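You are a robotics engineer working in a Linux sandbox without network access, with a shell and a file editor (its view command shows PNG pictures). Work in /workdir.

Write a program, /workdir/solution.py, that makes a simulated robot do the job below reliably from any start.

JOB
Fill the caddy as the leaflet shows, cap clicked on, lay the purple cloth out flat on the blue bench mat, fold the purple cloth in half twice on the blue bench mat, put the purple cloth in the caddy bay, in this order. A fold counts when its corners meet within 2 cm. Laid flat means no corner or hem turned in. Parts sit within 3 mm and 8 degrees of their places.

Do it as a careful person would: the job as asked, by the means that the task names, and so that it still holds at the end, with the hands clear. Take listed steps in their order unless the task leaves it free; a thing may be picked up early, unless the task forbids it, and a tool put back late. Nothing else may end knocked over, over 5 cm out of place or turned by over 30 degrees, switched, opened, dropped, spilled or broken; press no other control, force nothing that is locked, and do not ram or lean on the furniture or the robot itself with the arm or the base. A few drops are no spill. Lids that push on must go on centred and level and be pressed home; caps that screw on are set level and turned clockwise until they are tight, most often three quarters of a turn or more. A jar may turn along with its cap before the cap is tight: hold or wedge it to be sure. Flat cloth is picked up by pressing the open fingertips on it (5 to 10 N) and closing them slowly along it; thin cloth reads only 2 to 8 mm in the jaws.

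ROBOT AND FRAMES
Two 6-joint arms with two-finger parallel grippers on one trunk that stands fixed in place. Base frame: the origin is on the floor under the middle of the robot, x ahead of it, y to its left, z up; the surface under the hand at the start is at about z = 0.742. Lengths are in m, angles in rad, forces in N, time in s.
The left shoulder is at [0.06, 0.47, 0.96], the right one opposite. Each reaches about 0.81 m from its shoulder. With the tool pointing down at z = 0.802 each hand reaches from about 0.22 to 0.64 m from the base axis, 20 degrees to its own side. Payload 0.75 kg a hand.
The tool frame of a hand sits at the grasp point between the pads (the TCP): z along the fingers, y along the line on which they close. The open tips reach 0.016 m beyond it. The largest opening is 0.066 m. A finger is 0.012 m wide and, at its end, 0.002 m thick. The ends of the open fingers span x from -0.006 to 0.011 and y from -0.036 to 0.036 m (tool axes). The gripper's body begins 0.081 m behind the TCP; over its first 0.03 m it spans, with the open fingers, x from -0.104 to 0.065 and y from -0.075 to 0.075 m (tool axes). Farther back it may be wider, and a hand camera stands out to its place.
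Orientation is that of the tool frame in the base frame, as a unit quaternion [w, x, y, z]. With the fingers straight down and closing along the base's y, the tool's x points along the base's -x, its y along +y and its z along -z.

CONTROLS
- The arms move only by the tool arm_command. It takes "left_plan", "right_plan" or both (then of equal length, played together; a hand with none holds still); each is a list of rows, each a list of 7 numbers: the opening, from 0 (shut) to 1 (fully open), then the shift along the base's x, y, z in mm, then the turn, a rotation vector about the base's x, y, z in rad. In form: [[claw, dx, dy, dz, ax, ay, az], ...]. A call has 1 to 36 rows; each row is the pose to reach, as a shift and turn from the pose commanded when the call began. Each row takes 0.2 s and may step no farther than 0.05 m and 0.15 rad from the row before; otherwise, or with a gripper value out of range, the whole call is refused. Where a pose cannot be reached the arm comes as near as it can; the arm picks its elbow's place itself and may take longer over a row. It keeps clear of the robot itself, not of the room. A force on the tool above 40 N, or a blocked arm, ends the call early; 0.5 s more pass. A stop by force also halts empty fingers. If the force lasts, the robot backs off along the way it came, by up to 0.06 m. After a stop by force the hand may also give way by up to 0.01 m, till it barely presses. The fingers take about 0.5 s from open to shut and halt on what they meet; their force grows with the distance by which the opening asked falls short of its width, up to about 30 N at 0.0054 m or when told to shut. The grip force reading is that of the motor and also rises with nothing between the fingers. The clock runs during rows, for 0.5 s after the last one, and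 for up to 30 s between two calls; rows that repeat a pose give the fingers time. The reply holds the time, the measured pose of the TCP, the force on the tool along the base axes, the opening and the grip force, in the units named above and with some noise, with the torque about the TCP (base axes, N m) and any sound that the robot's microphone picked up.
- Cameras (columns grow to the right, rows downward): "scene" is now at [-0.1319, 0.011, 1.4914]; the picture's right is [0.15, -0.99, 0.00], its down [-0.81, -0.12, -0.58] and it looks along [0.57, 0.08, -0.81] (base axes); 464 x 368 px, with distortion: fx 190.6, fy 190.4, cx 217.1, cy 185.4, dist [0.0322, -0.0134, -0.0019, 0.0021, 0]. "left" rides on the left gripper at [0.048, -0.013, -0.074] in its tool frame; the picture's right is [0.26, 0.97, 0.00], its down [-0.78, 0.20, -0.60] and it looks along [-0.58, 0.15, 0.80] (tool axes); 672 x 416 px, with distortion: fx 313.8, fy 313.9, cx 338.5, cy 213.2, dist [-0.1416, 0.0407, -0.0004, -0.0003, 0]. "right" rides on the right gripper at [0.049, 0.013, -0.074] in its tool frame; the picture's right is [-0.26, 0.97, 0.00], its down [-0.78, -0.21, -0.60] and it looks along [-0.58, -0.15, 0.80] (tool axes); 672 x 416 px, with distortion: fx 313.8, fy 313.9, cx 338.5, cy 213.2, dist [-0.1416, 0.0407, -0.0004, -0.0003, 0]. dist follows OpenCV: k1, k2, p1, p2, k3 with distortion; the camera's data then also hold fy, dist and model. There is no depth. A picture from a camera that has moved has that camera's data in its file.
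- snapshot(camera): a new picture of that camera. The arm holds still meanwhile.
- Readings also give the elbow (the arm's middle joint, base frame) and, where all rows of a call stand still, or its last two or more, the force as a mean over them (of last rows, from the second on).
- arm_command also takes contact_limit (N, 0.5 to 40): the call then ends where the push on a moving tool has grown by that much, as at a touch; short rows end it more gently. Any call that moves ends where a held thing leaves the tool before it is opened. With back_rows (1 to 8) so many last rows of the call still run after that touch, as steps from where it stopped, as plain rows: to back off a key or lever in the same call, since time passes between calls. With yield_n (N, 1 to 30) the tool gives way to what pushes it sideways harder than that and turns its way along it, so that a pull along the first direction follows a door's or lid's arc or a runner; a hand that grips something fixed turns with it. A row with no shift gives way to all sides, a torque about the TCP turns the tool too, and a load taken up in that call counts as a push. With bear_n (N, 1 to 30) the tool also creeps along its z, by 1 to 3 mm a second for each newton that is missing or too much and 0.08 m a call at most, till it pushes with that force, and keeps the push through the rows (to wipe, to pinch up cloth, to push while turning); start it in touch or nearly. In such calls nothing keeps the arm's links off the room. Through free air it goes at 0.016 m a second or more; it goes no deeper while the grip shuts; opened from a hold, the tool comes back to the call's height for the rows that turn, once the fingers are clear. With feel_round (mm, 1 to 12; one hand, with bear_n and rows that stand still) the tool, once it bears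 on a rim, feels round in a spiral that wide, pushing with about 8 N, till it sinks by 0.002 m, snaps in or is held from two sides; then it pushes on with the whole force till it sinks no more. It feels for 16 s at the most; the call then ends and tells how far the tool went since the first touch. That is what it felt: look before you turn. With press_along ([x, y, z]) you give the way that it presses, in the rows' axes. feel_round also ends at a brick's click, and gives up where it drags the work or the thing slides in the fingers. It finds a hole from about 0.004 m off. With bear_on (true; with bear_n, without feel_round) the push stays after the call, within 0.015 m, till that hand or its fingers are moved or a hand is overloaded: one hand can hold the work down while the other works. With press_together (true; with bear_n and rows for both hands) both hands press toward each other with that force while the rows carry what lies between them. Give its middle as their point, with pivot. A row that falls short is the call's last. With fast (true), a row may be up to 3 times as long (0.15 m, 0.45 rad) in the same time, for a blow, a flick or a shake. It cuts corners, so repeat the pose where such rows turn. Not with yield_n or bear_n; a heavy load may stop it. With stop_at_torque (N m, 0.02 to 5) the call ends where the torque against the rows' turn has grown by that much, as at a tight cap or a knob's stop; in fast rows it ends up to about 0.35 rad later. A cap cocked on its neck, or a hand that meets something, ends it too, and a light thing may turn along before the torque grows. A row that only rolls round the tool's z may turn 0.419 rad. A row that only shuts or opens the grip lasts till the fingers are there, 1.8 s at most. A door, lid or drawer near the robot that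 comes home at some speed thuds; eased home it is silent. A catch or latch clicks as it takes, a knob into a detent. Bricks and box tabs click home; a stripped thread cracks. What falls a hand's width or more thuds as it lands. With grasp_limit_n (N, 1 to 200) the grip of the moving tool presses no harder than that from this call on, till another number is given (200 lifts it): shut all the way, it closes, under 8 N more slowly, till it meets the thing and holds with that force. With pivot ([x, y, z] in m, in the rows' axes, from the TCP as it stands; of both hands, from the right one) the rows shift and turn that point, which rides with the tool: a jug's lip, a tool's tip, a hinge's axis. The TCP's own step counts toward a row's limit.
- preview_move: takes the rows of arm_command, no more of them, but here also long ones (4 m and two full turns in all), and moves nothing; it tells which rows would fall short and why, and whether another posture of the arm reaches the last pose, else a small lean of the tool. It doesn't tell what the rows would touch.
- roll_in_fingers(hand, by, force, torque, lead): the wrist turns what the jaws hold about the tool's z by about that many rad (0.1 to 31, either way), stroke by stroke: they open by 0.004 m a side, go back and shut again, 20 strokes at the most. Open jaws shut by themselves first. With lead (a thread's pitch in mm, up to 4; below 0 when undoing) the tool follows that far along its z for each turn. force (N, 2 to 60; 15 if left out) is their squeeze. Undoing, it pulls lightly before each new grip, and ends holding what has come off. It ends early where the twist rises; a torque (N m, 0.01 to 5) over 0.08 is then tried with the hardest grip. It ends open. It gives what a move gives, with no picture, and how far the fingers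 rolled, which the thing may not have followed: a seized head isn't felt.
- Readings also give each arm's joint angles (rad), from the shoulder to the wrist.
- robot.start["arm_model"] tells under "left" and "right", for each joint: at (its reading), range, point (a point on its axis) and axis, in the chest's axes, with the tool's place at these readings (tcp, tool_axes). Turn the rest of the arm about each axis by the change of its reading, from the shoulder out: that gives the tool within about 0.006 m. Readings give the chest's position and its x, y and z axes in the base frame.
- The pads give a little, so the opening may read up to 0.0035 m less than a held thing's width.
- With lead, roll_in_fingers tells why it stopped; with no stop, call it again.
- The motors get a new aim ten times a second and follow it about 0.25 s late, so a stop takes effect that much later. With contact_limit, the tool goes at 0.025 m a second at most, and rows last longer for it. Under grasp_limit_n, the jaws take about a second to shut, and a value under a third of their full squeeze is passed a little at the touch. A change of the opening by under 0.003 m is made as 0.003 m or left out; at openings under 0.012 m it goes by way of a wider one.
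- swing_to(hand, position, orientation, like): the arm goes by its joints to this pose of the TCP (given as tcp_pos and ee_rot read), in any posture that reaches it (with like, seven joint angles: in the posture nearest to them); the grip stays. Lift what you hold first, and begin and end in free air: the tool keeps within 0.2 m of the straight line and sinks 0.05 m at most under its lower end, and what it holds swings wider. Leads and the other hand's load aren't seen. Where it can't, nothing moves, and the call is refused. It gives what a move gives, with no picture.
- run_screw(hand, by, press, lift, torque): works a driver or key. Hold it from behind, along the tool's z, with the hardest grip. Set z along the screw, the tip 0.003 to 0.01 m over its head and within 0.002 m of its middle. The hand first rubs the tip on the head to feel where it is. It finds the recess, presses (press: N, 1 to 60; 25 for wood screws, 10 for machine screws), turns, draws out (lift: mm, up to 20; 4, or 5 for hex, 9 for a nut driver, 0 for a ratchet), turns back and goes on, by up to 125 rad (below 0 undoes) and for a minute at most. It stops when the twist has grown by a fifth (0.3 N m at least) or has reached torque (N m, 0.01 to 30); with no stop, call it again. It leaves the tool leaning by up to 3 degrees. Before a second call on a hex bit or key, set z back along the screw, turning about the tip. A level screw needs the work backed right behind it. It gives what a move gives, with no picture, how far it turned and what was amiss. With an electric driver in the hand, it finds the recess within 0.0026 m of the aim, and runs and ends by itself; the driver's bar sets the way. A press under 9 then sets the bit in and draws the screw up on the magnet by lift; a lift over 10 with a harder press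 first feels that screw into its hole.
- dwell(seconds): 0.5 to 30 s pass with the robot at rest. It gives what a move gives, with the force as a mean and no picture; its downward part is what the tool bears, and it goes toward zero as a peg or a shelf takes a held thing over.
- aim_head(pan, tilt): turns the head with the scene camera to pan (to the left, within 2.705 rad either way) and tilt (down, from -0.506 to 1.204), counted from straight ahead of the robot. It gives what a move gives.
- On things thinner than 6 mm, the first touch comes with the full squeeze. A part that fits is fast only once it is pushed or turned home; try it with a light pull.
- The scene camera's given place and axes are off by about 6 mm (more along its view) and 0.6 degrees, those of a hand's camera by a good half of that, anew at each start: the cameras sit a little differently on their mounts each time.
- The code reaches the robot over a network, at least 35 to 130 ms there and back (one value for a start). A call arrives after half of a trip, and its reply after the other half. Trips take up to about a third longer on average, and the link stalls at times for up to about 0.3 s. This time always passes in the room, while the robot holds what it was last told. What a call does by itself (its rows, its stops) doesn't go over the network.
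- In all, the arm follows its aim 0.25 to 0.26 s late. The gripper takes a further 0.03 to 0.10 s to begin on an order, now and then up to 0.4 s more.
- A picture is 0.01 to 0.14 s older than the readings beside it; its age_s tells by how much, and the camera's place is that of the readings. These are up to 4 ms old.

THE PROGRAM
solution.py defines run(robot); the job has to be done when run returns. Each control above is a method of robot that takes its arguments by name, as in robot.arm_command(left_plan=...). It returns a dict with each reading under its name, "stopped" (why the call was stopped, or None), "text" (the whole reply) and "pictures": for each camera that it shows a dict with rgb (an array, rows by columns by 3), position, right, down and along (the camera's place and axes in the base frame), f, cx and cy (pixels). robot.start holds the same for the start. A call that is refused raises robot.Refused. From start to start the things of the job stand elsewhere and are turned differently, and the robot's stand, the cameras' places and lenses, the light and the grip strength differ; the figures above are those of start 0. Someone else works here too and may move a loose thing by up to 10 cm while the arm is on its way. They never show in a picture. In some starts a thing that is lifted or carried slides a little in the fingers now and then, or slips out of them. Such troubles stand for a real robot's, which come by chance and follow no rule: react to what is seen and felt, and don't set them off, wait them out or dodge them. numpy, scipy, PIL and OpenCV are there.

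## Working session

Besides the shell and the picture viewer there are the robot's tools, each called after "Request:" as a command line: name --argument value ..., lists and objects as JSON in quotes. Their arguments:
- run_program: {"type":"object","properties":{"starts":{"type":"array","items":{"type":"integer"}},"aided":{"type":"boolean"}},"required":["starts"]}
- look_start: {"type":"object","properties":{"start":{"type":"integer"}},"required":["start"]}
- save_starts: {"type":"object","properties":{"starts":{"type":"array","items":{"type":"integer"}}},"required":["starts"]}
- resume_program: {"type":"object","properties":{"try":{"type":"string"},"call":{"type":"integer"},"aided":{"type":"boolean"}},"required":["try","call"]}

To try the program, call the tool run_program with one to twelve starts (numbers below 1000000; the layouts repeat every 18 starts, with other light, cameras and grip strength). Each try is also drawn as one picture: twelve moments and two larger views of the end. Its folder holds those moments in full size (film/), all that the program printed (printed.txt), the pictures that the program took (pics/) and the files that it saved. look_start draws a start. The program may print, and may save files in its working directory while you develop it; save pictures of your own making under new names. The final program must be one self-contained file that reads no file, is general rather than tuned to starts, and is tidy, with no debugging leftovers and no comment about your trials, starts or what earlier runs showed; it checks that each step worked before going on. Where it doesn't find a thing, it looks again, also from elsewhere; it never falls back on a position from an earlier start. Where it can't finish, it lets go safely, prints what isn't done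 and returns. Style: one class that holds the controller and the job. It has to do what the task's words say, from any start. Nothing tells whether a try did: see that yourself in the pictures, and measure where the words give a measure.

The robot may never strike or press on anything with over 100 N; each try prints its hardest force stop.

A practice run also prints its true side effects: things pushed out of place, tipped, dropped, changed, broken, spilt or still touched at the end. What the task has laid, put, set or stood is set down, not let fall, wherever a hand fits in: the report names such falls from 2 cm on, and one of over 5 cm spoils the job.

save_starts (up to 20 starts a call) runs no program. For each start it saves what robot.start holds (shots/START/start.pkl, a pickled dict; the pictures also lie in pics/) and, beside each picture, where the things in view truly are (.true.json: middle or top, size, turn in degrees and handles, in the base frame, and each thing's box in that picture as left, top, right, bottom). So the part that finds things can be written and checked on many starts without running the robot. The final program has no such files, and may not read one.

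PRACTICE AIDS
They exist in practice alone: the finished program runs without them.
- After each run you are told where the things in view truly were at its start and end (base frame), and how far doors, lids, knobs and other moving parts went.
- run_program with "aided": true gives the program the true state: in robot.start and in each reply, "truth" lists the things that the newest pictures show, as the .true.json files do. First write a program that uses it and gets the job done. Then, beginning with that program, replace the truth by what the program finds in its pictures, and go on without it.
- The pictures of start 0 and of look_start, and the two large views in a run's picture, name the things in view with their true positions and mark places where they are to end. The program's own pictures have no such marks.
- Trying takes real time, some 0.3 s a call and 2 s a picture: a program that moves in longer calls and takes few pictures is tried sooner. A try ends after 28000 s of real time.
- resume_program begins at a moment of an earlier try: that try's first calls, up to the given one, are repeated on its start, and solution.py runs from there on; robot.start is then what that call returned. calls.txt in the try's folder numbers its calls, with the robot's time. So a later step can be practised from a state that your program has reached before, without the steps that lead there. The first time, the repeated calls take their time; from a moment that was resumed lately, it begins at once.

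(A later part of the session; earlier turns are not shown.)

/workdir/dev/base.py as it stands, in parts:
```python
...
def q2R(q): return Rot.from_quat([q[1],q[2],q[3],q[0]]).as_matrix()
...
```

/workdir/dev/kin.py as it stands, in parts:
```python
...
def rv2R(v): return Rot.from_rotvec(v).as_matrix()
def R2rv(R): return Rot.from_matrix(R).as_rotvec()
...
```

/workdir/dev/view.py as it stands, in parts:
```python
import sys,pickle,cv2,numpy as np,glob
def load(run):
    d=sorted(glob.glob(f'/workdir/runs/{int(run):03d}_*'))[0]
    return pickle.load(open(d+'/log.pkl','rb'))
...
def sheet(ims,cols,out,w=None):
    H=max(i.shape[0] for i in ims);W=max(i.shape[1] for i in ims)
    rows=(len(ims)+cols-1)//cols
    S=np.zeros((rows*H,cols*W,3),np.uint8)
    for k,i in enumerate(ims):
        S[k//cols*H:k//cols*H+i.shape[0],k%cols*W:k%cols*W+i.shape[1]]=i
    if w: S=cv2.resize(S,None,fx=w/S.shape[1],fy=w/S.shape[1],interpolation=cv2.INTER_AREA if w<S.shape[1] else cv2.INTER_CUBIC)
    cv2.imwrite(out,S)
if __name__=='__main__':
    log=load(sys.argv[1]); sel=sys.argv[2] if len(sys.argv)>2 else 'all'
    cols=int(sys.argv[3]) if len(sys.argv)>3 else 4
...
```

Request:
run_program --starts '[16,10,3]' --aided true

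```text
start 16: the program ran to its end; ended at 75 s after 85 calls; force stops 0; side effects: none; picture: runs/004_start16/film.png
truly, at the start (base frame, m): screen cleaner bottle middle [0.549, -0.109, 0.791], turned -117.0 degrees; swab tube middle [0.661, -0.3, 0.784], turned -77.0 degrees; dust brush middle [0.616, -0.318, 0.793], turned -96.0 degrees; spray cap middle [0.627, -0.242, 0.756], turned -105.0 degrees; purple cloth middle [0.49, 0.391, 0.756], its own corners [[0.51, 0.469, 0.746], [0.453, 0.399, 0.741], [0.454, 0.267, 0.747], [0.608, 0.421, 0.741]], 28% lying open; blue bench mat top [0.555, -0.1, 0.742], turned -90.0 degrees; caddy bay top [0.401, -0.285, 0.746], turned -90.0 degrees; back cover middle [0.485, -0.705, 0.748], turned -95.0 degrees; phone frame middle [0.485, -0.805, 0.745], turned -86.0 degrees; main board middle [0.63, -0.705, 0.756], turned -90.0 degrees; leaflet middle [0.744, 0.037, 0.875], turned -103.0 degrees; charging board middle [0.63, -0.795, 0.756], turned -90.0 degrees; board rest middle [0.63, -0.705, 0.747], turned -90.0 degrees; slim battery middle [0.63, -0.615, 0.756], turned -90.0 degrees
truly, at the end (base frame, m): screen cleaner bottle middle [0.549, -0.109, 0.791], turned -117.0 degrees; swab tube middle [0.661, -0.3, 0.784], turned -77.0 degrees; dust brush middle [0.616, -0.318, 0.793], turned -96.0 degrees; spray cap middle [0.627, -0.242, 0.756], turned -105.0 degrees; purple cloth middle [0.49, 0.391, 0.756], its own corners [[0.51, 0.469, 0.746], [0.453, 0.399, 0.741], [0.454, 0.267, 0.747], [0.608, 0.421, 0.741]], 28% lying open; blue bench mat top [0.555, -0.1, 0.742], turned -90.0 degrees; caddy bay top [0.401, -0.285, 0.746], turned -90.0 degrees; back cover middle [0.485,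 -0.705, 0.748], turned -95.0 degrees; red scrap tray middle [0.48, 0.62, 0.754], turned -90.0 degrees; cleaning caddy middle [0.435, -0.285, 0.757], turned -90.0 degrees; slim battery middle [0.63, -0.615, 0.756], turned -90.0 degrees; phone frame middle [0.485, -0.805, 0.745], turned -86.0 degrees; main board middle [0.63, -0.705, 0.756], turned -90.0 degrees
 
#58 snap left
#59 t=54.9 go [0.407  0.0027 0.8857] err [ 2.1 -0.7 -0.7] [ 0.4 -0.1 -0.3] left p=[0.4091, 0.002, 0.885] F=[-4.8, 6.3, -1.3] gap=0.0659 gf=0.0 stop=None wall=0.7 
#60 snap left
#61 t=56.1 go [ 0.3732 -0.0031  0.9034] err [-0.1 -3.7  0.7] [-0.3  0.1 -0.6] left p=[0.3731, -0.0068, 0.9041] F=[-4.1, 6.3, 0.0] gap=0.0659 gf=0.0 stop=None wall=0.9 
#62 snap left
#63 t=57.5 go [0.3217 0.0036 0.9856] err [ 5.7 -2.3 -7.9] [ 0.9 -0.3  0.2] left p=[0.3274, 0.0013, 0.9777] F=[4.8, -6.0, 1.2] gap=0.0197 gf=0.0 stop=None wall=0.7 
#64 snap left
#65 t=58.7 go [ 0.2805 -0.0017  0.9659] err [-2.3 -0.1  0.7] [ 0.4 -0.2  0. ] left p=[0.2782, -0.0018, 0.9666] F=[2.0, -5.4, 1.3] gap=0.0659 gf=0.0 stop=None wall=0.7 
#66 snap left
#67 t=60.2 go [ 0.3086 -0.0674  0.9209] err [-5.4  1.6  6.4] [-0.5 -0.7  0.2] left p=[0.3032, -0.0658, 0.9273] F=[-3.8, 7.0, -1.2] gap=0.0659 gf=0.0 stop=None wall=2.0 
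#68 snap left
#69 t=61.8 go [0.4168 0.0305 0.9503] err [  2.7  -1.3 -10.7] [0.4 1.3 0.6] left p=[0.4195, 0.0292, 0.9396] F=[4.1, -5.6, 0.5] gap=0.0659 gf=0.1 stop=None wall=1.1 
#70 snap left
#71 t=63.6 go [0.2906 0.1654 1.0128] err [ 2.9 -2.5 13.5] [-1.1  0.1 -0.4] left p=[0.2935, 0.1629, 1.0263] F=[1.9, -2.4, 0.8] gap=0.0 gf=25.8 stop=None wall=1.5 
#72 snap left
#73 t=65.3 go [0.3411 0.1476 0.9862] err [-6.   4.9  1.6] [-0.5  0.2 -0.3] left p=[0.3351, 0.1525, 0.9878] F=[-2.7, 1.6, -0.8] gap=0.0657 gf=0.2 stop=None wall=1.2 
#74 snap left
#75 t=66.4 go [0.3691 0.1282 1.0152] err [ 2.7  2.1 -3.4] [-0.3  0.5  1.1] left p=[0.3718, 0.1303, 1.0118] F=[-2.7, 3.6, -0.6] gap=0.0657 gf=0.1 stop=None wall=0.6 
#76 snap left
#77 t=68.0 go [0.3321 0.0404 0.9983] err [ 0.4 -1.9  0.9] [ 0.8 -0.2 -1.8] left p=[0.3325, 0.0385, 0.9992] F=[-2.8, 6.0, -0.8] gap=0.0657 gf=0.1 stop=None wall=0.9 
#78 snap left
#79 t=69.5 go [0.3008 0.0417 0.928 ] err [ 2.5 -0.3 -6.5] [0.9 0.3 0.9] left p=[0.3033, 0.0414, 0.9215] F=[2.5, -4.0, -0.8] gap=0.0195 gf=0.1 stop=None wall=1.2 
#80 snap left
#81 t=71.3 go [0.2807 0.0167 0.982 ] err [-2.4  1.7  6.5] [-0.6 -0.5  0.1] left p=[0.2783, 0.0184, 0.9885] F=[-1.2, 5.0, -0.8] gap=0.0655 gf=0.0 stop=None wall=1.3 
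#82 snap left
#83 t=72.5 go [0.3034 0.1156 0.965 ] err [-0.5 -4.3 -1.2] [ 0.1  0.5 -0.1] left p=[0.3029, 0.1113, 0.9638] F=[1.9, -3.5, -0.1] gap=0.0655 gf=0.0 stop=None wall=0.9 
#84 snap left
#85 t=75.2 go [0.33 0.4  1.05] err [-0.2  0.4  1. ] [ 0.3  0.  -0.3] left p=[0.3298, 0.4004, 1.051] F=[0.3, 0.3, -1.0] gap=0.0655 gf=0.0 stop=None wall=1.5

start 10: the program ran to its end; ended at 78 s after 85 calls; force stops 0; side effects: none; picture: runs/004_start10/film.png
truly, at the start (base frame, m): screen cleaner bottle middle [0.729, -0.419, 0.791], turned 32.0 degrees; swab tube middle [0.598, -0.125, 0.784], turned -118.0 degrees; dust brush middle [0.611, -0.304, 0.793], turned -71.0 degrees; spray cap middle [0.692, -0.316, 0.756], turned -29.0 degrees; purple cloth middle [0.5, 0.331, 0.756], its own corners [[0.507, 0.408, 0.743], [0.459, 0.349, 0.741], [0.482, 0.203, 0.741], [0.602, 0.377, 0.741]], 28% lying open; blue bench mat top [0.555, -0.15, 0.742], turned -90.0 degrees; caddy bay top [0.401, -0.335, 0.746], turned -90.0 degrees; cleaning caddy middle [0.435, -0.335, 0.757], turned -90.0 degrees
truly, at the end (base frame, m): screen cleaner bottle middle [0.729, -0.419, 0.791], turned 32.0 degrees; swab tube middle [0.598, -0.125, 0.784], turned -118.0 degrees; dust brush middle [0.611, -0.304, 0.793], turned -71.0 degrees; spray cap middle [0.692, -0.316, 0.756], turned -29.0 degrees; purple cloth middle [0.5, 0.331, 0.756], its own corners [[0.507, 0.408, 0.743], [0.459, 0.349, 0.741], [0.482, 0.203, 0.741], [0.602, 0.377, 0.741]], 28% lying open; blue bench mat top [0.555, -0.15, 0.742], turned -90.0 degrees; caddy bay top [0.401, -0.335, 0.746], turned -90.0 degrees; red scrap tray middle [0.48, 0.57, 0.754], turned -90.0 degrees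; cleaning caddy middle [0.435, -0.335, 0.757], turned -90.0 degrees; back cover middle [0.485, -0.755, 0.748], turned -95.0 degrees; slim battery middle [0.63, -0.665, 0.756], turned -90.0 degrees
l=1.9 
#58 snap left
#59 t=57.3 go [0.3151 0.1271 1.0081] err [ 1.  -6.5 -1.2] [ 0.   0.4 -0.2] left p=[0.3161, 0.1206, 1.0069] F=[1.6, -3.9, -1.2] gap=0.0661 gf=0.0 stop=None wall=1.0 
#60 snap left
#61 t=58.5 go [0.313  0.2314 1.0309] err [0.5 0.9 4.8] [-0.3  0.1 -0.2] left p=[0.3135, 0.2323, 1.0357] F=[1.4, -1.7, 1.7] gap=0.0661 gf=0.1 stop=None wall=0.9 
#62 snap left
#63 t=60.6 go [0.3168 0.0123 0.9251] err [-3.9  6.8 -3. ] [ 0.2 -0.4 -0.7] left p=[0.3129, 0.0191, 0.9221] F=[-0.9, 3.2, -1.0] gap=0.05 gf=0.0 stop=None wall=2.0 
#64 snap left
#65 t=62.1 go [0.2906 0.1154 1.0128] err [ 3.6 -7.9 -1.8] [ 0.4 -0.1  0.9] left p=[0.2942, 0.1075, 1.011] F=[2.3, -3.5, 1.1] gap=0.0661 gf=0.1 stop=None wall=1.4 
#66 snap left
#67 t=63.5 go [0.3411 0.0976 0.9862] err [-3.8  5.7  3. ] [-0.2  0.4 -0.2] left p=[0.3373, 0.1033, 0.9892] F=[-2.4, 1.6, -0.2] gap=0.0661 gf=0.0 stop=None wall=1.2 
#68 snap left
#69 t=64.5 go [0.3691 0.0782 1.0152] err [ 3.  -0.7 -1.2] [-0.6  0.7  0.4] left p=[0.3721, 0.0775, 1.014] F=[-2.4, 3.1, -1.4] gap=0.0661 gf=0.1 stop=None wall=1.0 
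#70 snap left
#71 t=66.0 go [ 0.3321 -0.0096  0.9983] err [-1.4 -2.  -0.8] [ 0.7 -0.2 -1.6] left p=[0.3307, -0.0116, 0.9975] F=[-3.0, 5.6, -2.0] gap=0.0329 gf=0.1 stop=None wall=1.2 
#72 snap left
#73 t=67.7 go [ 0.3008 -0.0083  0.928 ] err [ 1.5  1.5 -8.6] [1.4 0.1 0.9] left p=[0.3023, -0.0068, 0.9194] F=[2.6, -4.8, -1.2] gap=0.0661 gf=0.1 stop=None wall=1.9 
#74 snap left
#75 t=68.9 go [ 0.2807 -0.0333  0.982 ] err [-0.9  0.   9.1] [-1.2 -0.4  0.2] left p=[0.2798, -0.0333, 0.9911] F=[-2.3, 5.3, -1.0] gap=0.0661 gf=0.2 stop=None wall=1.1 
#76 snap left
#77 t=70.1 go [0.3034 0.0656 0.965 ] err [ 0.5 -2.4 -4. ] [0.5 0.5 0.1] left p=[0.3039, 0.0632, 0.961] F=[1.3, -3.7, 0.4] gap=0.0661 gf=0.0 stop=None wall=1.7 
#78 snap left
#79 t=72.0 go [0.3046 0.2231 0.9804] err [ 1.5 -2.6  7.8] [-0.6 -0.2 -0.2] left p=[0.3061, 0.2205, 0.9882] F=[2.2, -1.6, 0.5] gap=0.05 gf=0.1 stop=None wall=1.8 
#80 snap left
#81 t=73.7 go [0.329  0.0571 0.9928] err [-2.5  5.6 -2.6] [-0.2  0.5 -0.5] left p=[0.3265, 0.0627, 0.9902] F=[-2.1, 3.5, 0.1] gap=0.0661 gf=0.1 stop=None wall=1.5 
#82 snap left
#83 t=75.2 go [ 0.4148 -0.0263  0.9205] err [-1.3 -1.7 -3.4] [ 0.3 -0.1  0.3] left p=[0.4135, -0.028, 0.9171] F=[-3.6, 5.6, -1.0] gap=0.0661 gf=0.0 stop=None wall=0.8 
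#84 snap left
#85 t=78.2 go [0.33 0.4  1.05] err [ 4.9 -3.4  7.4] [ 0.7 -0.6 -0.3] left p=[0.3349, 0.3966, 1.0574] F=[3.0, -0.6, 0.2] gap=0.0661 gf=0.1 stop=None wall=1.5

start 3: the program ran to its end; ended at 75 s after 85 calls; force stops 0; side effects: none; picture: runs/004_start3/film.png
truly, at the start (base frame, m): screen cleaner bottle middle [0.497, -0.221, 0.791], turned -124.0 degrees; swab tube middle [0.463, -0.109, 0.784], turned 174.0 degrees; dust brush middle [0.633, -0.418, 0.793], turned -111.0 degrees; spray cap middle [0.602, -0.463, 0.756], turned 102.0 degrees; purple cloth middle [0.394, 0.218, 0.756], its own corners [[0.4, 0.283, 0.741], [0.35, 0.211, 0.741], [0.391, 0.088, 0.75], [0.49, 0.283, 0.741]], 27% lying open; blue bench mat top [0.505, -0.2, 0.742], turned -90.0 degrees; caddy bay top [0.351, -0.385, 0.746], turned -90.0 degrees; cleaning caddy middle [0.385, -0.385, 0.757], turned -90.0 degrees
truly, at the end (base frame, m): screen cleaner bottle middle [0.497, -0.221, 0.791], turned -124.0 degrees; swab tube middle [0.463, -0.109, 0.784], turned 174.0 degrees; dust brush middle [0.633, -0.418, 0.793], turned -111.0 degrees; spray cap middle [0.602, -0.463, 0.756], turned 102.0 degrees; purple cloth middle [0.394, 0.218, 0.756], its own corners [[0.4, 0.283, 0.741], [0.35, 0.211, 0.741], [0.391, 0.088, 0.75], [0.49, 0.283, 0.741]], 27% lying open; blue bench mat top [0.505, -0.2, 0.742], turned -90.0 degrees; caddy bay top [0.351, -0.385, 0.746], turned -90.0 degrees; red scrap tray middle [0.43, 0.52, 0.754], turned -90.0 degrees; cleaning caddy middle [0.385, -0.385, 0.757], turned -90.0 degrees; back cover middle [0.435, -0.805, 0.748], turned -95.0 degrees; slim battery middle [0.58, -0.715, 0.756], turned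 -90.0 degrees; grey bumper middle [0.364, 0.745, 0.771], turned -90.0 degrees
nap left
#59 t=54.6 go [ 0.4005 -0.0282  0.8928] err [-1.1 -2.4 -5.6] [ 0.   0.8 -0.4] left p=[0.3994, -0.0306, 0.8872] F=[2.4, -2.8, 1.1] gap=0.066 gf=0.1 stop=None wall=0.6 
#60 snap left
#61 t=56.5 go [ 0.2837 -0.0559  0.9676] err [  1.1  -1.  -10.8] [ 2.2 -0.7 -0.8] left p=[0.2848, -0.0569, 0.9568] F=[0.0, -0.9, -0.6] gap=0.066 gf=0.0 stop=None wall=1.1 
#62 snap left
#63 t=57.6 go [ 0.2783 -0.0463  1.0147] err [ 2.5 -1.1  8. ] [-0.8 -0.2  0.1] left p=[0.2808, -0.0474, 1.0227] F=[-0.3, 2.2, -0.6] gap=0.0199 gf=0.1 stop=None wall=0.6 
#64 snap left
#65 t=59.4 go [ 0.2705 -0.0503  1.0159] err [-2.8 -2.5 -2.1] [0.1 0.7 0.4] left p=[0.2677, -0.0528, 1.0138] F=[3.7, -7.2, 2.0] gap=0.066 gf=0.0 stop=None wall=1.4 
#66 snap left
#67 t=60.8 go [ 0.3502 -0.0227  0.9392] err [2.6 4.5 1. ] [ 0.1  0.5 -0.2] left p=[0.3528, -0.0182, 0.9402] F=[2.0, -4.5, 0.1] gap=0.066 gf=0.1 stop=None wall=0.8 
#68 snap left
#69 t=62.0 go [ 0.3245 -0.0185  0.936 ] err [-0.4  2.6 10.5] [-1.  -1.2 -0.5] left p=[0.3241, -0.0159, 0.9465] F=[-1.6, 4.0, -0.5] gap=0.066 gf=0.0 stop=None wall=0.7 
#70 snap left
#71 t=63.5 go [ 0.3026 -0.0429  0.9555] err [ 1.1  0.6 -1. ] [ 0.4 -0.4 -0.2] left p=[0.3037, -0.0423, 0.9545] F=[-2.5, 5.5, -0.1] gap=0.0 gf=24.1 stop=None wall=1.2 
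#72 snap left
#73 t=65.1 go [0.3368 0.0493 1.0015] err [-0.9 -6.1 -6.3] [0.4 1.3 0.8] left p=[0.3359, 0.0432, 0.9952] F=[3.1, -4.1, 0.6] gap=0.066 gf=0.0 stop=None wall=1.0 
#74 snap left
#75 t=66.1 go [ 0.3271 -0.0271  1.0074] err [-5.1  2.3  6.9] [-0.6 -0.1 -1.2] left p=[0.322, -0.0248, 1.0143] F=[-3.0, 5.1, -1.7] gap=0.066 gf=0.0 stop=None wall=0.5 
#76 snap left
#77 t=67.3 go [ 0.3145 -0.0565  0.9013] err [4.  1.2 4.5] [ 0.5 -0.6  0.5] left p=[0.3185, -0.0553, 0.9058] F=[-0.4, 2.5, 0.8] gap=0.066 gf=0.0 stop=None wall=0.8 
#78 snap left
#79 t=68.6 go [ 0.276  -0.0386  0.9849] err [  2.    0.  -20.3] [1.5 0.4 0.2] left p=[0.278, -0.0386, 0.9646] F=[0.6, -0.8, -1.7] gap=0.0201 gf=0.0 stop=None wall=0.9 
#80 snap left
#81 t=70.9 go [0.3069 0.234  1.0136] err [-3.2 -4.1 20.4] [-1.5  0.9 -0.8] left p=[0.3037, 0.2299, 1.034] F=[1.5, -2.4, 0.3] gap=0.066 gf=0.0 stop=None wall=1.6 
#82 snap left
#83 t=72.8 go [0.3182 0.0868 0.9611] err [-2.5  7.2 -3.1] [ 0.1 -0.3  0.2] left p=[0.3157, 0.094, 0.958] F=[-1.9, 2.5, 0.3] gap=0.066 gf=0.1 stop=None wall=1.1 
#84 snap left
#85 t=75.4 go [0.33 0.4  1.05] err [ 1.1 -7.4 -1. ] [ 0.7  0.3 -0.7] left p=[0.3311, 0.3926, 1.049] F=[-0.7, 0.2, -1.6] gap=0.066 gf=0.1 stop=None wall=1.4
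```

```bash
cd /workdir; sed -i "s|def load(run):|def load(run,start='*'):|; s|_\*'))\[0\]|_start{start}'))[0]|; s|log=load(sys.argv\[1\])|log=load(*sys.argv[1].split(':'))|" dev/view.py; python3 dev/view.py 4:16 5-28 4 1900
```

```text
(no output)
```

View /workdir/pics/a.png

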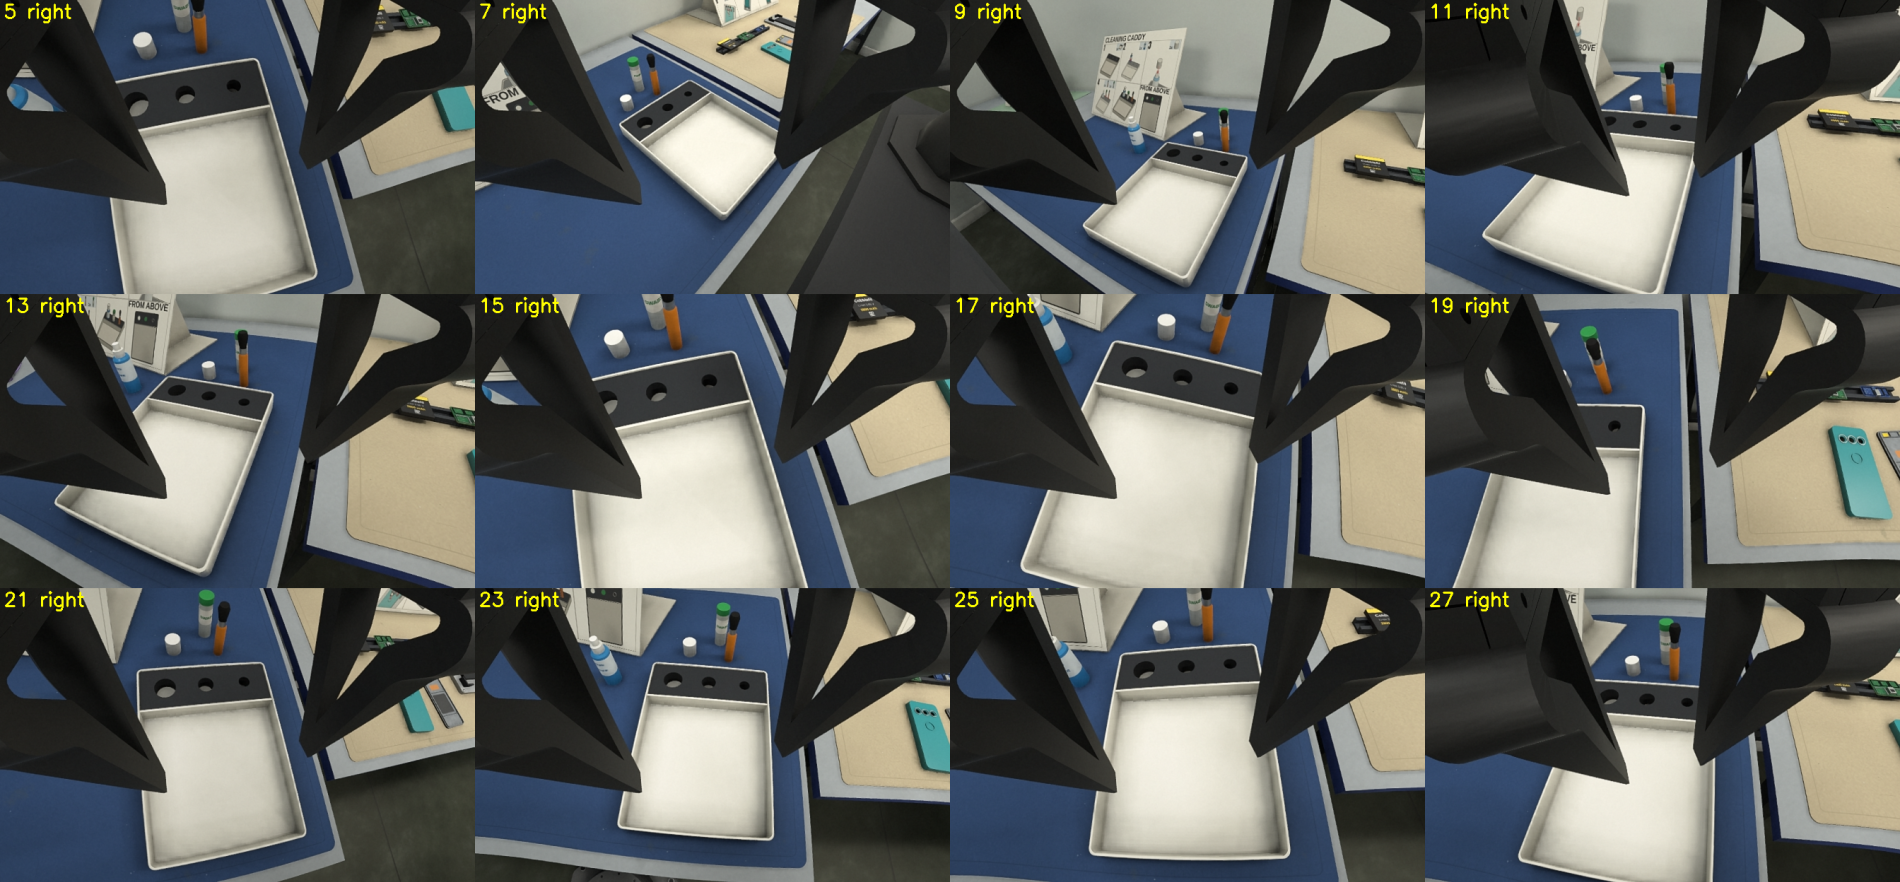

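```bash
cd /workdir; cat > dev/cal1.py <<'EOF'
import sys; sys.path.insert(0,'/workdir/dev')
from kin import *; from view import load,sheet
from base import q2R
import cv2,pickle
from scipy.ndimage import map_coordinates
np.set_printoptions(precision=4,suppress=True,linewidth=200)
def shots(log):
    last=None
    for k,(n,kw,r) in enumerate(log):
        if 'left_tcp_pos' in r: last=r
        if n=='snapshot':
            for c,p in r['pictures'].items(): yield k,c,p,last
if __name__=='__main__':
    ims=[]
    for st in (16,10,3):
        log=load(4,st)
        for h in('right','left'):
            S=np.array([p['rgb'] for k,c,p,l in shots(log) if c==h and l[h+'_finger_gap']>0.064])
            m=np.percentile(S.max(3),90,axis=0).astype(np.uint8)
            ims.append(cv2.cvtColor(np.clip(m.astype(int)*2,0,255).astype(np.uint8),cv2.COLOR_GRAY2BGR))
    sheet(ims,2,'/workdir/pics/a.png')
EOF
python3 dev/cal1.py
```

```text
(no output)
```

View /workdir/pics/a.png

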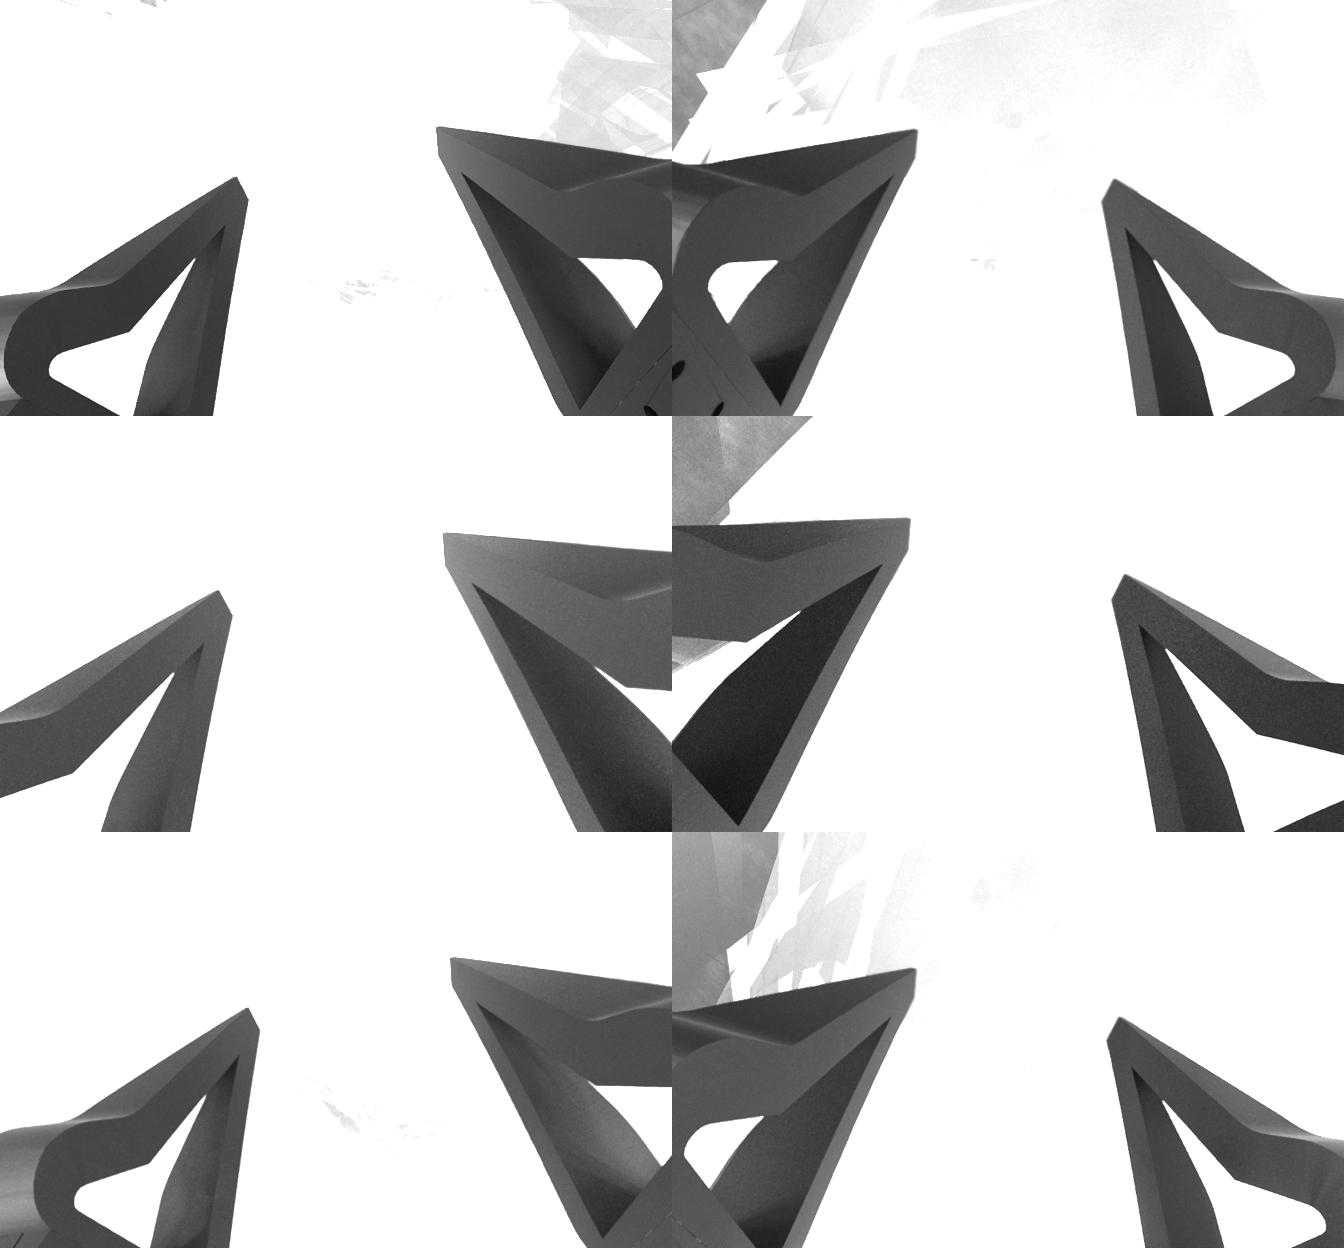

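```bash
cd /workdir; cat > dev/cal2.py <<'EOF'
from cal1 import *
from scipy.optimize import least_squares
def cam_in_tool(p,l,h):
    R=q2R(l[h+'_ee_rot']); Rc=Rot.from_matrix(np.c_[p['right'],p['down'],p['along']]).as_matrix()
    return R.T@Rc,R.T@(p['position']-l[h+'_tcp_pos'])
def proj(p,Rc,t,X):
    c=(X-t)@Rc; x=c[:,:2]/c[:,2:]; k1,k2,p1,p2,k3=p['dist']; r2=(x**2).sum(1); a,b=x.T
    f=1+k1*r2+k2*r2**2+k3*r2**3
    return np.c_[(a*f+2*p1*a*b+p2*(r2+2*a*a))*p['f']+p['cx'],(b*f+p1*(r2+2*b*b)+2*p2*a*b)*p['fy']+p['cy']]
if __name__=='__main__':
    for i in range(18):
        s=pickle.load(open(f'/workdir/shots/{i}/start.pkl','rb'))
        for h in('left','right'):
            p=s['pictures'][h]; R,t=cam_in_tool(p,s,h)
            if h=='right' or i<3: print(i,h,(t*1000).round(1),np.degrees(R2rv(R)).round(1),p['f'],p['fy'],p['cx'],p['cy'],p['dist'],p['rgb'].shape)
    log=load(4,16); k,c,p,l=[x for x in shots(log) if x[1]=='right'][0]
    R,t=cam_in_tool(p,l,c)
    for a,b in [((437,126),(236,177)),((438,155),(248,199))]:
        f=lambda X:(proj(p,R,t,np.array([X,X*[1,-1,1]]))-[a,b]).ravel()
        o=least_squares(f,[0,0.033,0.01]);print(o.x,o.fun)
EOF
python3 dev/cal2.py
```

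```text
0 left [ 47.9 -12.7 -74.6] [-31.2 -23.9  72.4] 313.8 313.9 338.5 213.2 [-0.1416  0.0407 -0.0004 -0.0003  0.    ] (416, 672, 3)
0 right [ 48.9  13.1 -74. ] [-25.7 -33.3 100.8] 313.8 313.9 338.5 213.2 [-0.1416  0.0407 -0.0004 -0.0003  0.    ] (416, 672, 3)
1 left [ 47.6 -13.  -74.7] [-31.  -23.8  72.4] 313.8 313.9 338.5 213.2 [-0.1416  0.0407 -0.0004 -0.0003  0.    ] (416, 672, 3)
1 right [ 49.   13.2 -73.9] [-25.5 -33.4 100.7] 313.8 313.9 338.5 213.2 [-0.1416  0.0407 -0.0004 -0.0003  0.    ] (416, 672, 3)
2 left [ 49.2 -13.1 -74.5] [-31.1 -24.   72.3] 313.8 313.9 338.5 213.2 [-0.1416  0.0407 -0.0004 -0.0003  0.    ] (416, 672, 3)
2 right [ 48.4  12.5 -74.1] [-25.7 -33.4 100.8] 313.8 313.9 338.5 213.2 [-0.1416  0.0407 -0.0004 -0.0003  0.    ] (416, 672, 3)
3 right [ 48.4  13.  -73.9] [-25.7 -33.4 100.7] 313.8 313.9 338.5 213.2 [-0.1416  0.0407 -0.0004 -0.0003  0.    ] (416, 672, 3)
4 right [ 48.6  13.3 -74.1] [-25.6 -33.5 101. ] 313.8 313.9 338.5 213.2 [-0.1416  0.0407 -0.0004 -0.0003  0.    ] (416, 672, 3)
5 right [ 49.2  13.  -74.1] [-25.8 -33.3 100.7] 313.8 313.9 338.5 213.2 [-0.1416  0.0407 -0.0004 -0.0003  0.    ] (416, 672, 3)
6 right [ 48.2  12.5 -73.8] [-25.6 -33.3 100.8] 313.8 313.9 338.5 213.2 [-0.1416  0.0407 -0.0004 -0.0003  0.    ] (416, 672, 3)
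7 right [ 48.8  12.7 -73.8] [-25.7 -33.4 100.7] 313.8 313.9 338.5 213.2 [-0.1416  0.0407 -0.0004 -0.0003  0.    ] (416, 672, 3)
8 right [ 48.1  13.1 -73.6] [-25.6 -33.5 100.7] 313.8 313.9 338.5 213.2 [-0.1416  0.0407 -0.0004 -0.0003  0.    ] (416, 672, 3)
9 right [ 48.3  12.9 -73.7] [-25.8 -33.4 100.7] 313.8 313.9 338.5 213.2 [-0.1416  0.0407 -0.0004 -0.0003  0.    ] (416, 672, 3)
10 right [ 48.4  13.2 -74. ] [-25.7 -33.4 100.8] 313.8 313.9 338.5 213.2 [-0.1416  0.0407 -0.0004 -0.0003  0.    ] (416, 672, 3)
11 right [ 48.2  13.1 -74. ] [-25.6 -33.4 100.9] 313.8 313.9 338.5 213.2 [-0.1416  0.0407 -0.0004 -0.0003  0.    ] (416, 672, 3)
12 right [ 48.6  12.9 -73.9] [-25.7 -33.3 100.9] 313.8 313.9 338.5 213.2 [-0.1416  0.0407 -0.0004 -0.0003  0.    ] (416, 672, 3)
13 right [ 48.2  12.8 -73.7] [-25.7 -33.3 100.8] 313.8 313.9 338.5 213.2 [-0.1416  0.0407 -0.0004 -0.0003  0.    ] (416, 672, 3)
14 right [ 48.6  13.5 -73.9] [-25.7 -33.3 100.7] 313.8 313.9 338.5 213.2 [-0.1416  0.0407 -0.0004 -0.0003  0.    ] (416, 672, 3)
15 right [ 48.2  12.7 -74.3] [-25.7 -33.5 101. ] 313.8 313.9 338.5 213.2 [-0.1416  0.0407 -0.0004 -0.0003  0.    ] (416, 672, 3)
16 right [ 48.8  12.8 -73.9] [-25.6 -33.4 100.8] 313.8 313.9 338.5 213.2 [-0.1416  0.0407 -0.0004 -0.0003  0.    ] (416, 672, 3)
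17 right [ 48.   12.7 -73.8] [-25.7 -33.4 100.9] 313.8 313.9 338.5 213.2 [-0.1416  0.0407 -0.0004 -0.0003  0.    ] (416, 672, 3)
[0.0076 0.0332 0.016 ] [ 0.1892  0.8376 -0.2412 -0.9157]
[-0.0011  0.0323  0.0145] [ 0.0054  0.0245 -0.0065 -0.0268]
```

```bash
cd /workdir; cat > dev/cal3.py <<'EOF'
from cal2 import *
data=[]
for i in range(18):
    s=pickle.load(open(f'/workdir/shots/{i}/start.pkl','rb'))
    for h in('left','right'):
        if i not in (16,10,3): data.append(((i,h),s['pictures'][h],s[h+'_finger_gap'],s['pictures'][h]['rgb'].max(2)))
for st in (16,10,3):
    log=load(4,st)
    for h in('left','right'):
        S=[(p,l[h+'_finger_gap']) for k,c,p,l in shots(log) if c==h]
        O=[p['rgb'].max(2) for p,g in S if g>0.064]
        data.append(((st,h),S[0][0],0.066,np.percentile(O,90,axis=0)))
        data+=[((st,h),p,g,p['rgb'].max(2)) for p,g in S if 0.03<g<0.06]
NOM={}
for h in('left','right'):
    L=[cam_in_tool(s['pictures'][h],s,h) for s in [pickle.load(open(f'/workdir/shots/{i}/start.pkl','rb')) for i in range(18)]]
    NOM[h]=(Rot.from_matrix([a for a,b in L]).mean().as_matrix(),np.mean([b for a,b in L],0)); print(h,NOM[h],R2rv(NOM[h][0]))
keys=sorted(set(d[0] for d in data))
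def segs(m,g):
    A,B,Cc,D=m.reshape(4,3); out=[]
    for sgn in(1,-1):
        T=lambda X:(X+[0,g/2,0])*[1,sgn,1]
        for a,b,n,lo,hi in((D,A,14,0,0.95),(A,B,4,0.25,0.75),(B,Cc,20,0.04,1)):
            u=np.linspace(lo,hi,n)[:,None]
            out.append((T(a)*(1-u)+T(b)*u,np.tile((T(b)-T(a))*sgn,(n,1))))
    return np.vstack([o[0] for o in out]),np.vstack([o[1] for o in out])
def pj(d,m,o):
    R,t=NOM[d[0][1]]; X,T=segs(m,d[2]); R=R@rv2R(o[3:]); t=t+NOM[d[0][1]][0]@o[:3]
    return proj(d[1],R,t,X),proj(d[1],R,t,X+T*1e-3)
k,c,p,l=[x for x in shots(load(4,16)) if x[1]=='right'][0]
m=np.array([[0.0076,0.0002,0.016],[-0.0011,0,0.0145],[-0.012,0,-0.035],[0.012,0.018,-0.01]])
R,t=NOM['right']
def dl(P,a,b):
    a=np.array(a,float);b=np.array(b,float);n=np.array([b[1]-a[1],a[0]-b[0]]);return (P-a)@n/np.linalg.norm(n)
for j,z,l1,l2 in((2,-0.03,((438,155),(563,415)),((248,199),(213,415))),(3,-0.008,((437,126),(672,160)),((236,177),(60,287)))):
    def f(x):
        X=np.array([x[0],x[1]+0.033,z]);P=proj(p,R,t,np.array([X,X*[1,-1,1]]));return [dl(P[0],*l1),dl(P[1],*l2)]
    m[j]=[*least_squares(f,m[j,:2]).x,z]
print(m); m=m.ravel()
off={k:np.zeros(6) for k in keys}
def measure(d,m,o,W):
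    P,Q=pj(d,m,o); t=Q-P; t/=np.linalg.norm(t,axis=1)[:,None]; n=np.c_[t[:,1],-t[:,0]]*-1
    s=np.arange(-W-2,W+2.01,0.5); G=P[:,None]+n[:,None]*s[:,None]
    im=cv2.GaussianBlur(d[3].astype(np.float32),(0,0),0.8)
    v=map_coordinates(im,[G[...,1],G[...,0]],order=1,mode='nearest')
    g=(v[:,4:]-v[:,:-4]); inside=np.minimum(v[:,:-4],255); sc=g*(np.c_[v[:,:2],v[:,:-6]]<75); s2=s[2:-2]
    j=np.clip(sc.argmax(1),1,len(s2)-2); i=np.arange(len(P)); a,b,c=g[i,j-1],g[i,j],g[i,j+1]
    sub=np.clip(0.5*(a-c)/(a-2*b+c-1e-6),-1,1)*0.5
    ok=(b>15)&(P[:,0]>5)&(P[:,0]<667)&(P[:,1]<410)
    return P+n*(s2[j]+sub)[:,None],n,ok
sig=np.array([.0035,.0035,.007,.006,.006,.006])
def res(d,M,m,o): return (((pj(d,m,o)[0]-M[0])*M[1]).sum(1))[M[2]]
for it,W in enumerate((35,20,10,5,3,3)):
    Ms=[measure(d,m,off[d[0]],W) for d in data]
    for k in keys:
        D=[(d,M) for d,M in zip(data,Ms) if d[0]==k]
        off[k]=least_squares(lambda o:np.r_[np.concatenate([res(d,M,m,o) for d,M in D]),o/sig*0.5],off[k],loss='soft_l1',f_scale=max(W/8,0.4),x_scale=sig).x
    if it>=3:
        from scipy.sparse import lil_matrix
        def f(x):
            mm=x[:12].copy(); mm[8]=-0.03; mm[11]=-0.008
            O=dict(zip(keys,x[12:].reshape(-1,6)))
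            r=np.concatenate([res(d,M,mm,O[d[0]]) for d,M in zip(data,Ms)])
            return np.r_[r/np.sqrt(np.sqrt(1+(r/0.5)**2)),(x[12:].reshape(-1,6)/sig).ravel()*0.7]
        x=least_squares(f,np.r_[m,np.concatenate([off[k] for k in keys])],x_scale=1e-3,max_nfev=6).x
        m=x[:12];m[8]=-0.03;m[11]=-0.008; off=dict(zip(keys,x[12:].reshape(-1,6)))
        print(m.reshape(4,3))
for k in keys:
    r=np.concatenate([res(d,M,m,off[k]) for d,M in zip(data,Ms) if d[0]==k])
    print(k,(off[k][:3]*1000).round(1),np.degrees(off[k][3:]).round(2),len(r),np.median(np.abs(r)).round(2))
O=np.array(list(off.values()));print(O.mean(0),O.std(0))
pickle.dump((m,off,NOM),open('/workdir/dev/finger.pkl','wb'))
EOF
time python3 dev/cal3.py
```

```text
left (array([[ 0.2564, -0.7758, -0.5765],
       [ 0.9666,  0.2063,  0.1523],
       [ 0.0008, -0.5963,  0.8028]]), array([ 0.0485, -0.013 , -0.0747])) [-0.5429 -0.4187  1.2637]
right (array([[-0.2561, -0.7756, -0.5769],
       [ 0.9667, -0.2054, -0.153 ],
       [ 0.0002, -0.5968,  0.8024]]), array([ 0.0485,  0.0129, -0.0739])) [-0.4482 -0.5827  1.7592]
[[ 0.0076  0.0002  0.016 ]
 [-0.0011  0.      0.0145]
 [-0.0179  0.0035 -0.03  ]
 [ 0.0093  0.0194 -0.008 ]]
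[[ 0.008   0.0005  0.0174]
 [-0.0019  0.0001  0.0161]
 [-0.0181  0.0044 -0.03  ]
 [ 0.0139  0.0089 -0.008 ]]
[[ 0.0083  0.0006  0.0167]
 [-0.0015  0.0001  0.0155]
 [-0.0176  0.0044 -0.03  ]
 [ 0.0133  0.0113 -0.008 ]]
[[ 0.0083  0.0005  0.0168]
 [-0.0016  0.0001  0.0156]
 [-0.0177  0.0044 -0.03  ]
 [ 0.0131  0.0118 -0.008 ]]
(0, 'left') [ 1.  -0.6 -0.8] [-0.29  0.17 -0.28] 76 0.08
(0, 'right') [-2.8 -1.7  2.6] [-0.05  0.12  0.39] 76 0.08
(1, 'left') [ 1.   1.6 -1.6] [-0.15 -0.13 -0.34] 76 0.09
(1, 'right') [-1.1 -1.  -3.6] [ 0.26 -0.    0.17] 76 0.05
(2, 'left') [-1.9 -0.2  4.1] [ 0.   -0.06 -0.19] 76 0.07
(2, 'right') [ 0.9 -0.7 -0.3] [ 0.08 -0.1   0.26] 75 0.1
(3, 'left') [-2.1 -3.5  0.5] [0.09 0.25 0.23] 76 0.07
(3, 'right') [-3.7 -0.1 -1.7] [-0.25 -0.2   0.39] 219 0.13
(4, 'left') [ 2.2 -1.   4.9] [-0.2   0.24  0.11] 76 0.07
(4, 'right') [-2.5 -2.9 -1.5] [ 0.16 -0.44 -0.04] 71 0.1
(5, 'left') [-2.3  0.4 -7.9] [0.16 0.13 0.17] 74 0.11
(5, 'right') [ 0.1 -1.3  4.5] [-0.04  0.07  0.07] 38 0.11
(6, 'left') [-4.  -3.3  5.2] [ 0.13 -0.03 -0.3 ] 76 0.07
(6, 'right') [-1.7  0.2  3.3] [0.06 0.07 0.06] 73 0.12
(7, 'left') [1.2 2.2 2.8] [0.04 0.   0.02] 76 0.07
(7, 'right') [ 1.  -1.  -1.4] [ 0.17 -0.31 -0.14] 73 0.13
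(8, 'left') [-0.  -0.8 -0.2] [-0.21 -0.04 -0.08] 76 0.07
(8, 'right') [-2.2  2.1 -8.8] [ 0.09 -0.12  0.16] 74 0.12
(9, 'left') [ 1.6 -1.7 -2.5] [-0.35  0.02  0.19] 76 0.08
(9, 'right') [-1.6  1.4 -2.3] [-0.08 -0.33  0.38] 74 0.08
(10, 'left') [-1.6  4.4  6.1] [-0.14  0.13 -0.15] 292 0.11
(10, 'right') [ 2.4 -0.2  9.5] [ 0.15 -0.28  0.23] 453 0.11
(11, 'left') [-1.3 -4.7 -7.5] [ 0.18 -0.01 -0.15] 76 0.06
(11, 'right') [-0.1  1.9  4.8] [-0.2  -0.24 -0.12] 74 0.09
(12, 'left') [-0.6  1.2 13.5] [-0.1   0.48  0.02] 76 0.1
(12, 'right') [-1.5  2.5 -4. ] [ 0.22 -0.04  0.12] 71 0.07
(13, 'left') [ 4.4  2.6 -4.4] [-0.06  0.22  0.04] 76 0.08
(13, 'right') [ 1.5  0.8 -1.2] [-0.09 -0.1   0.1 ] 74 0.08
(14, 'left') [-0.1  2.2  1.8] [-0.14  0.22 -0.06] 76 0.08
(14, 'right') [-0.8 -1.1  5.1] [0.07 0.1  0.21] 69 0.1
(15, 'left') [-0.6  1.2  2.2] [ 0.32  0.26 -0.18] 76 0.12
(15, 'right') [-1.1  1.3 -2.3] [ 0.09 -0.07 -0.51] 72 0.1
(16, 'left') [-0.6 -1.3 -3.1] [-0.15 -0.03 -0.38] 76 0.16
(16, 'right') [ 0.5 -0.1 -2.2] [-0.04 -0.18  0.31] 477 0.09
(17, 'left') [-1.   2.5 -0.6] [-0.14  0.03  0.06] 76 0.11
(17, 'right') [-3.1  0.3 -4.5] [ 0.02 -0.24 -0.28] 72 0.09
[-0.0006  0.      0.0002 -0.0002 -0.0002  0.0002] [0.0018 0.0019 0.0047 0.0028 0.0034 0.004 ]
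real	2m28.168s
user	2m30.296s
sys	0m2.458s
```

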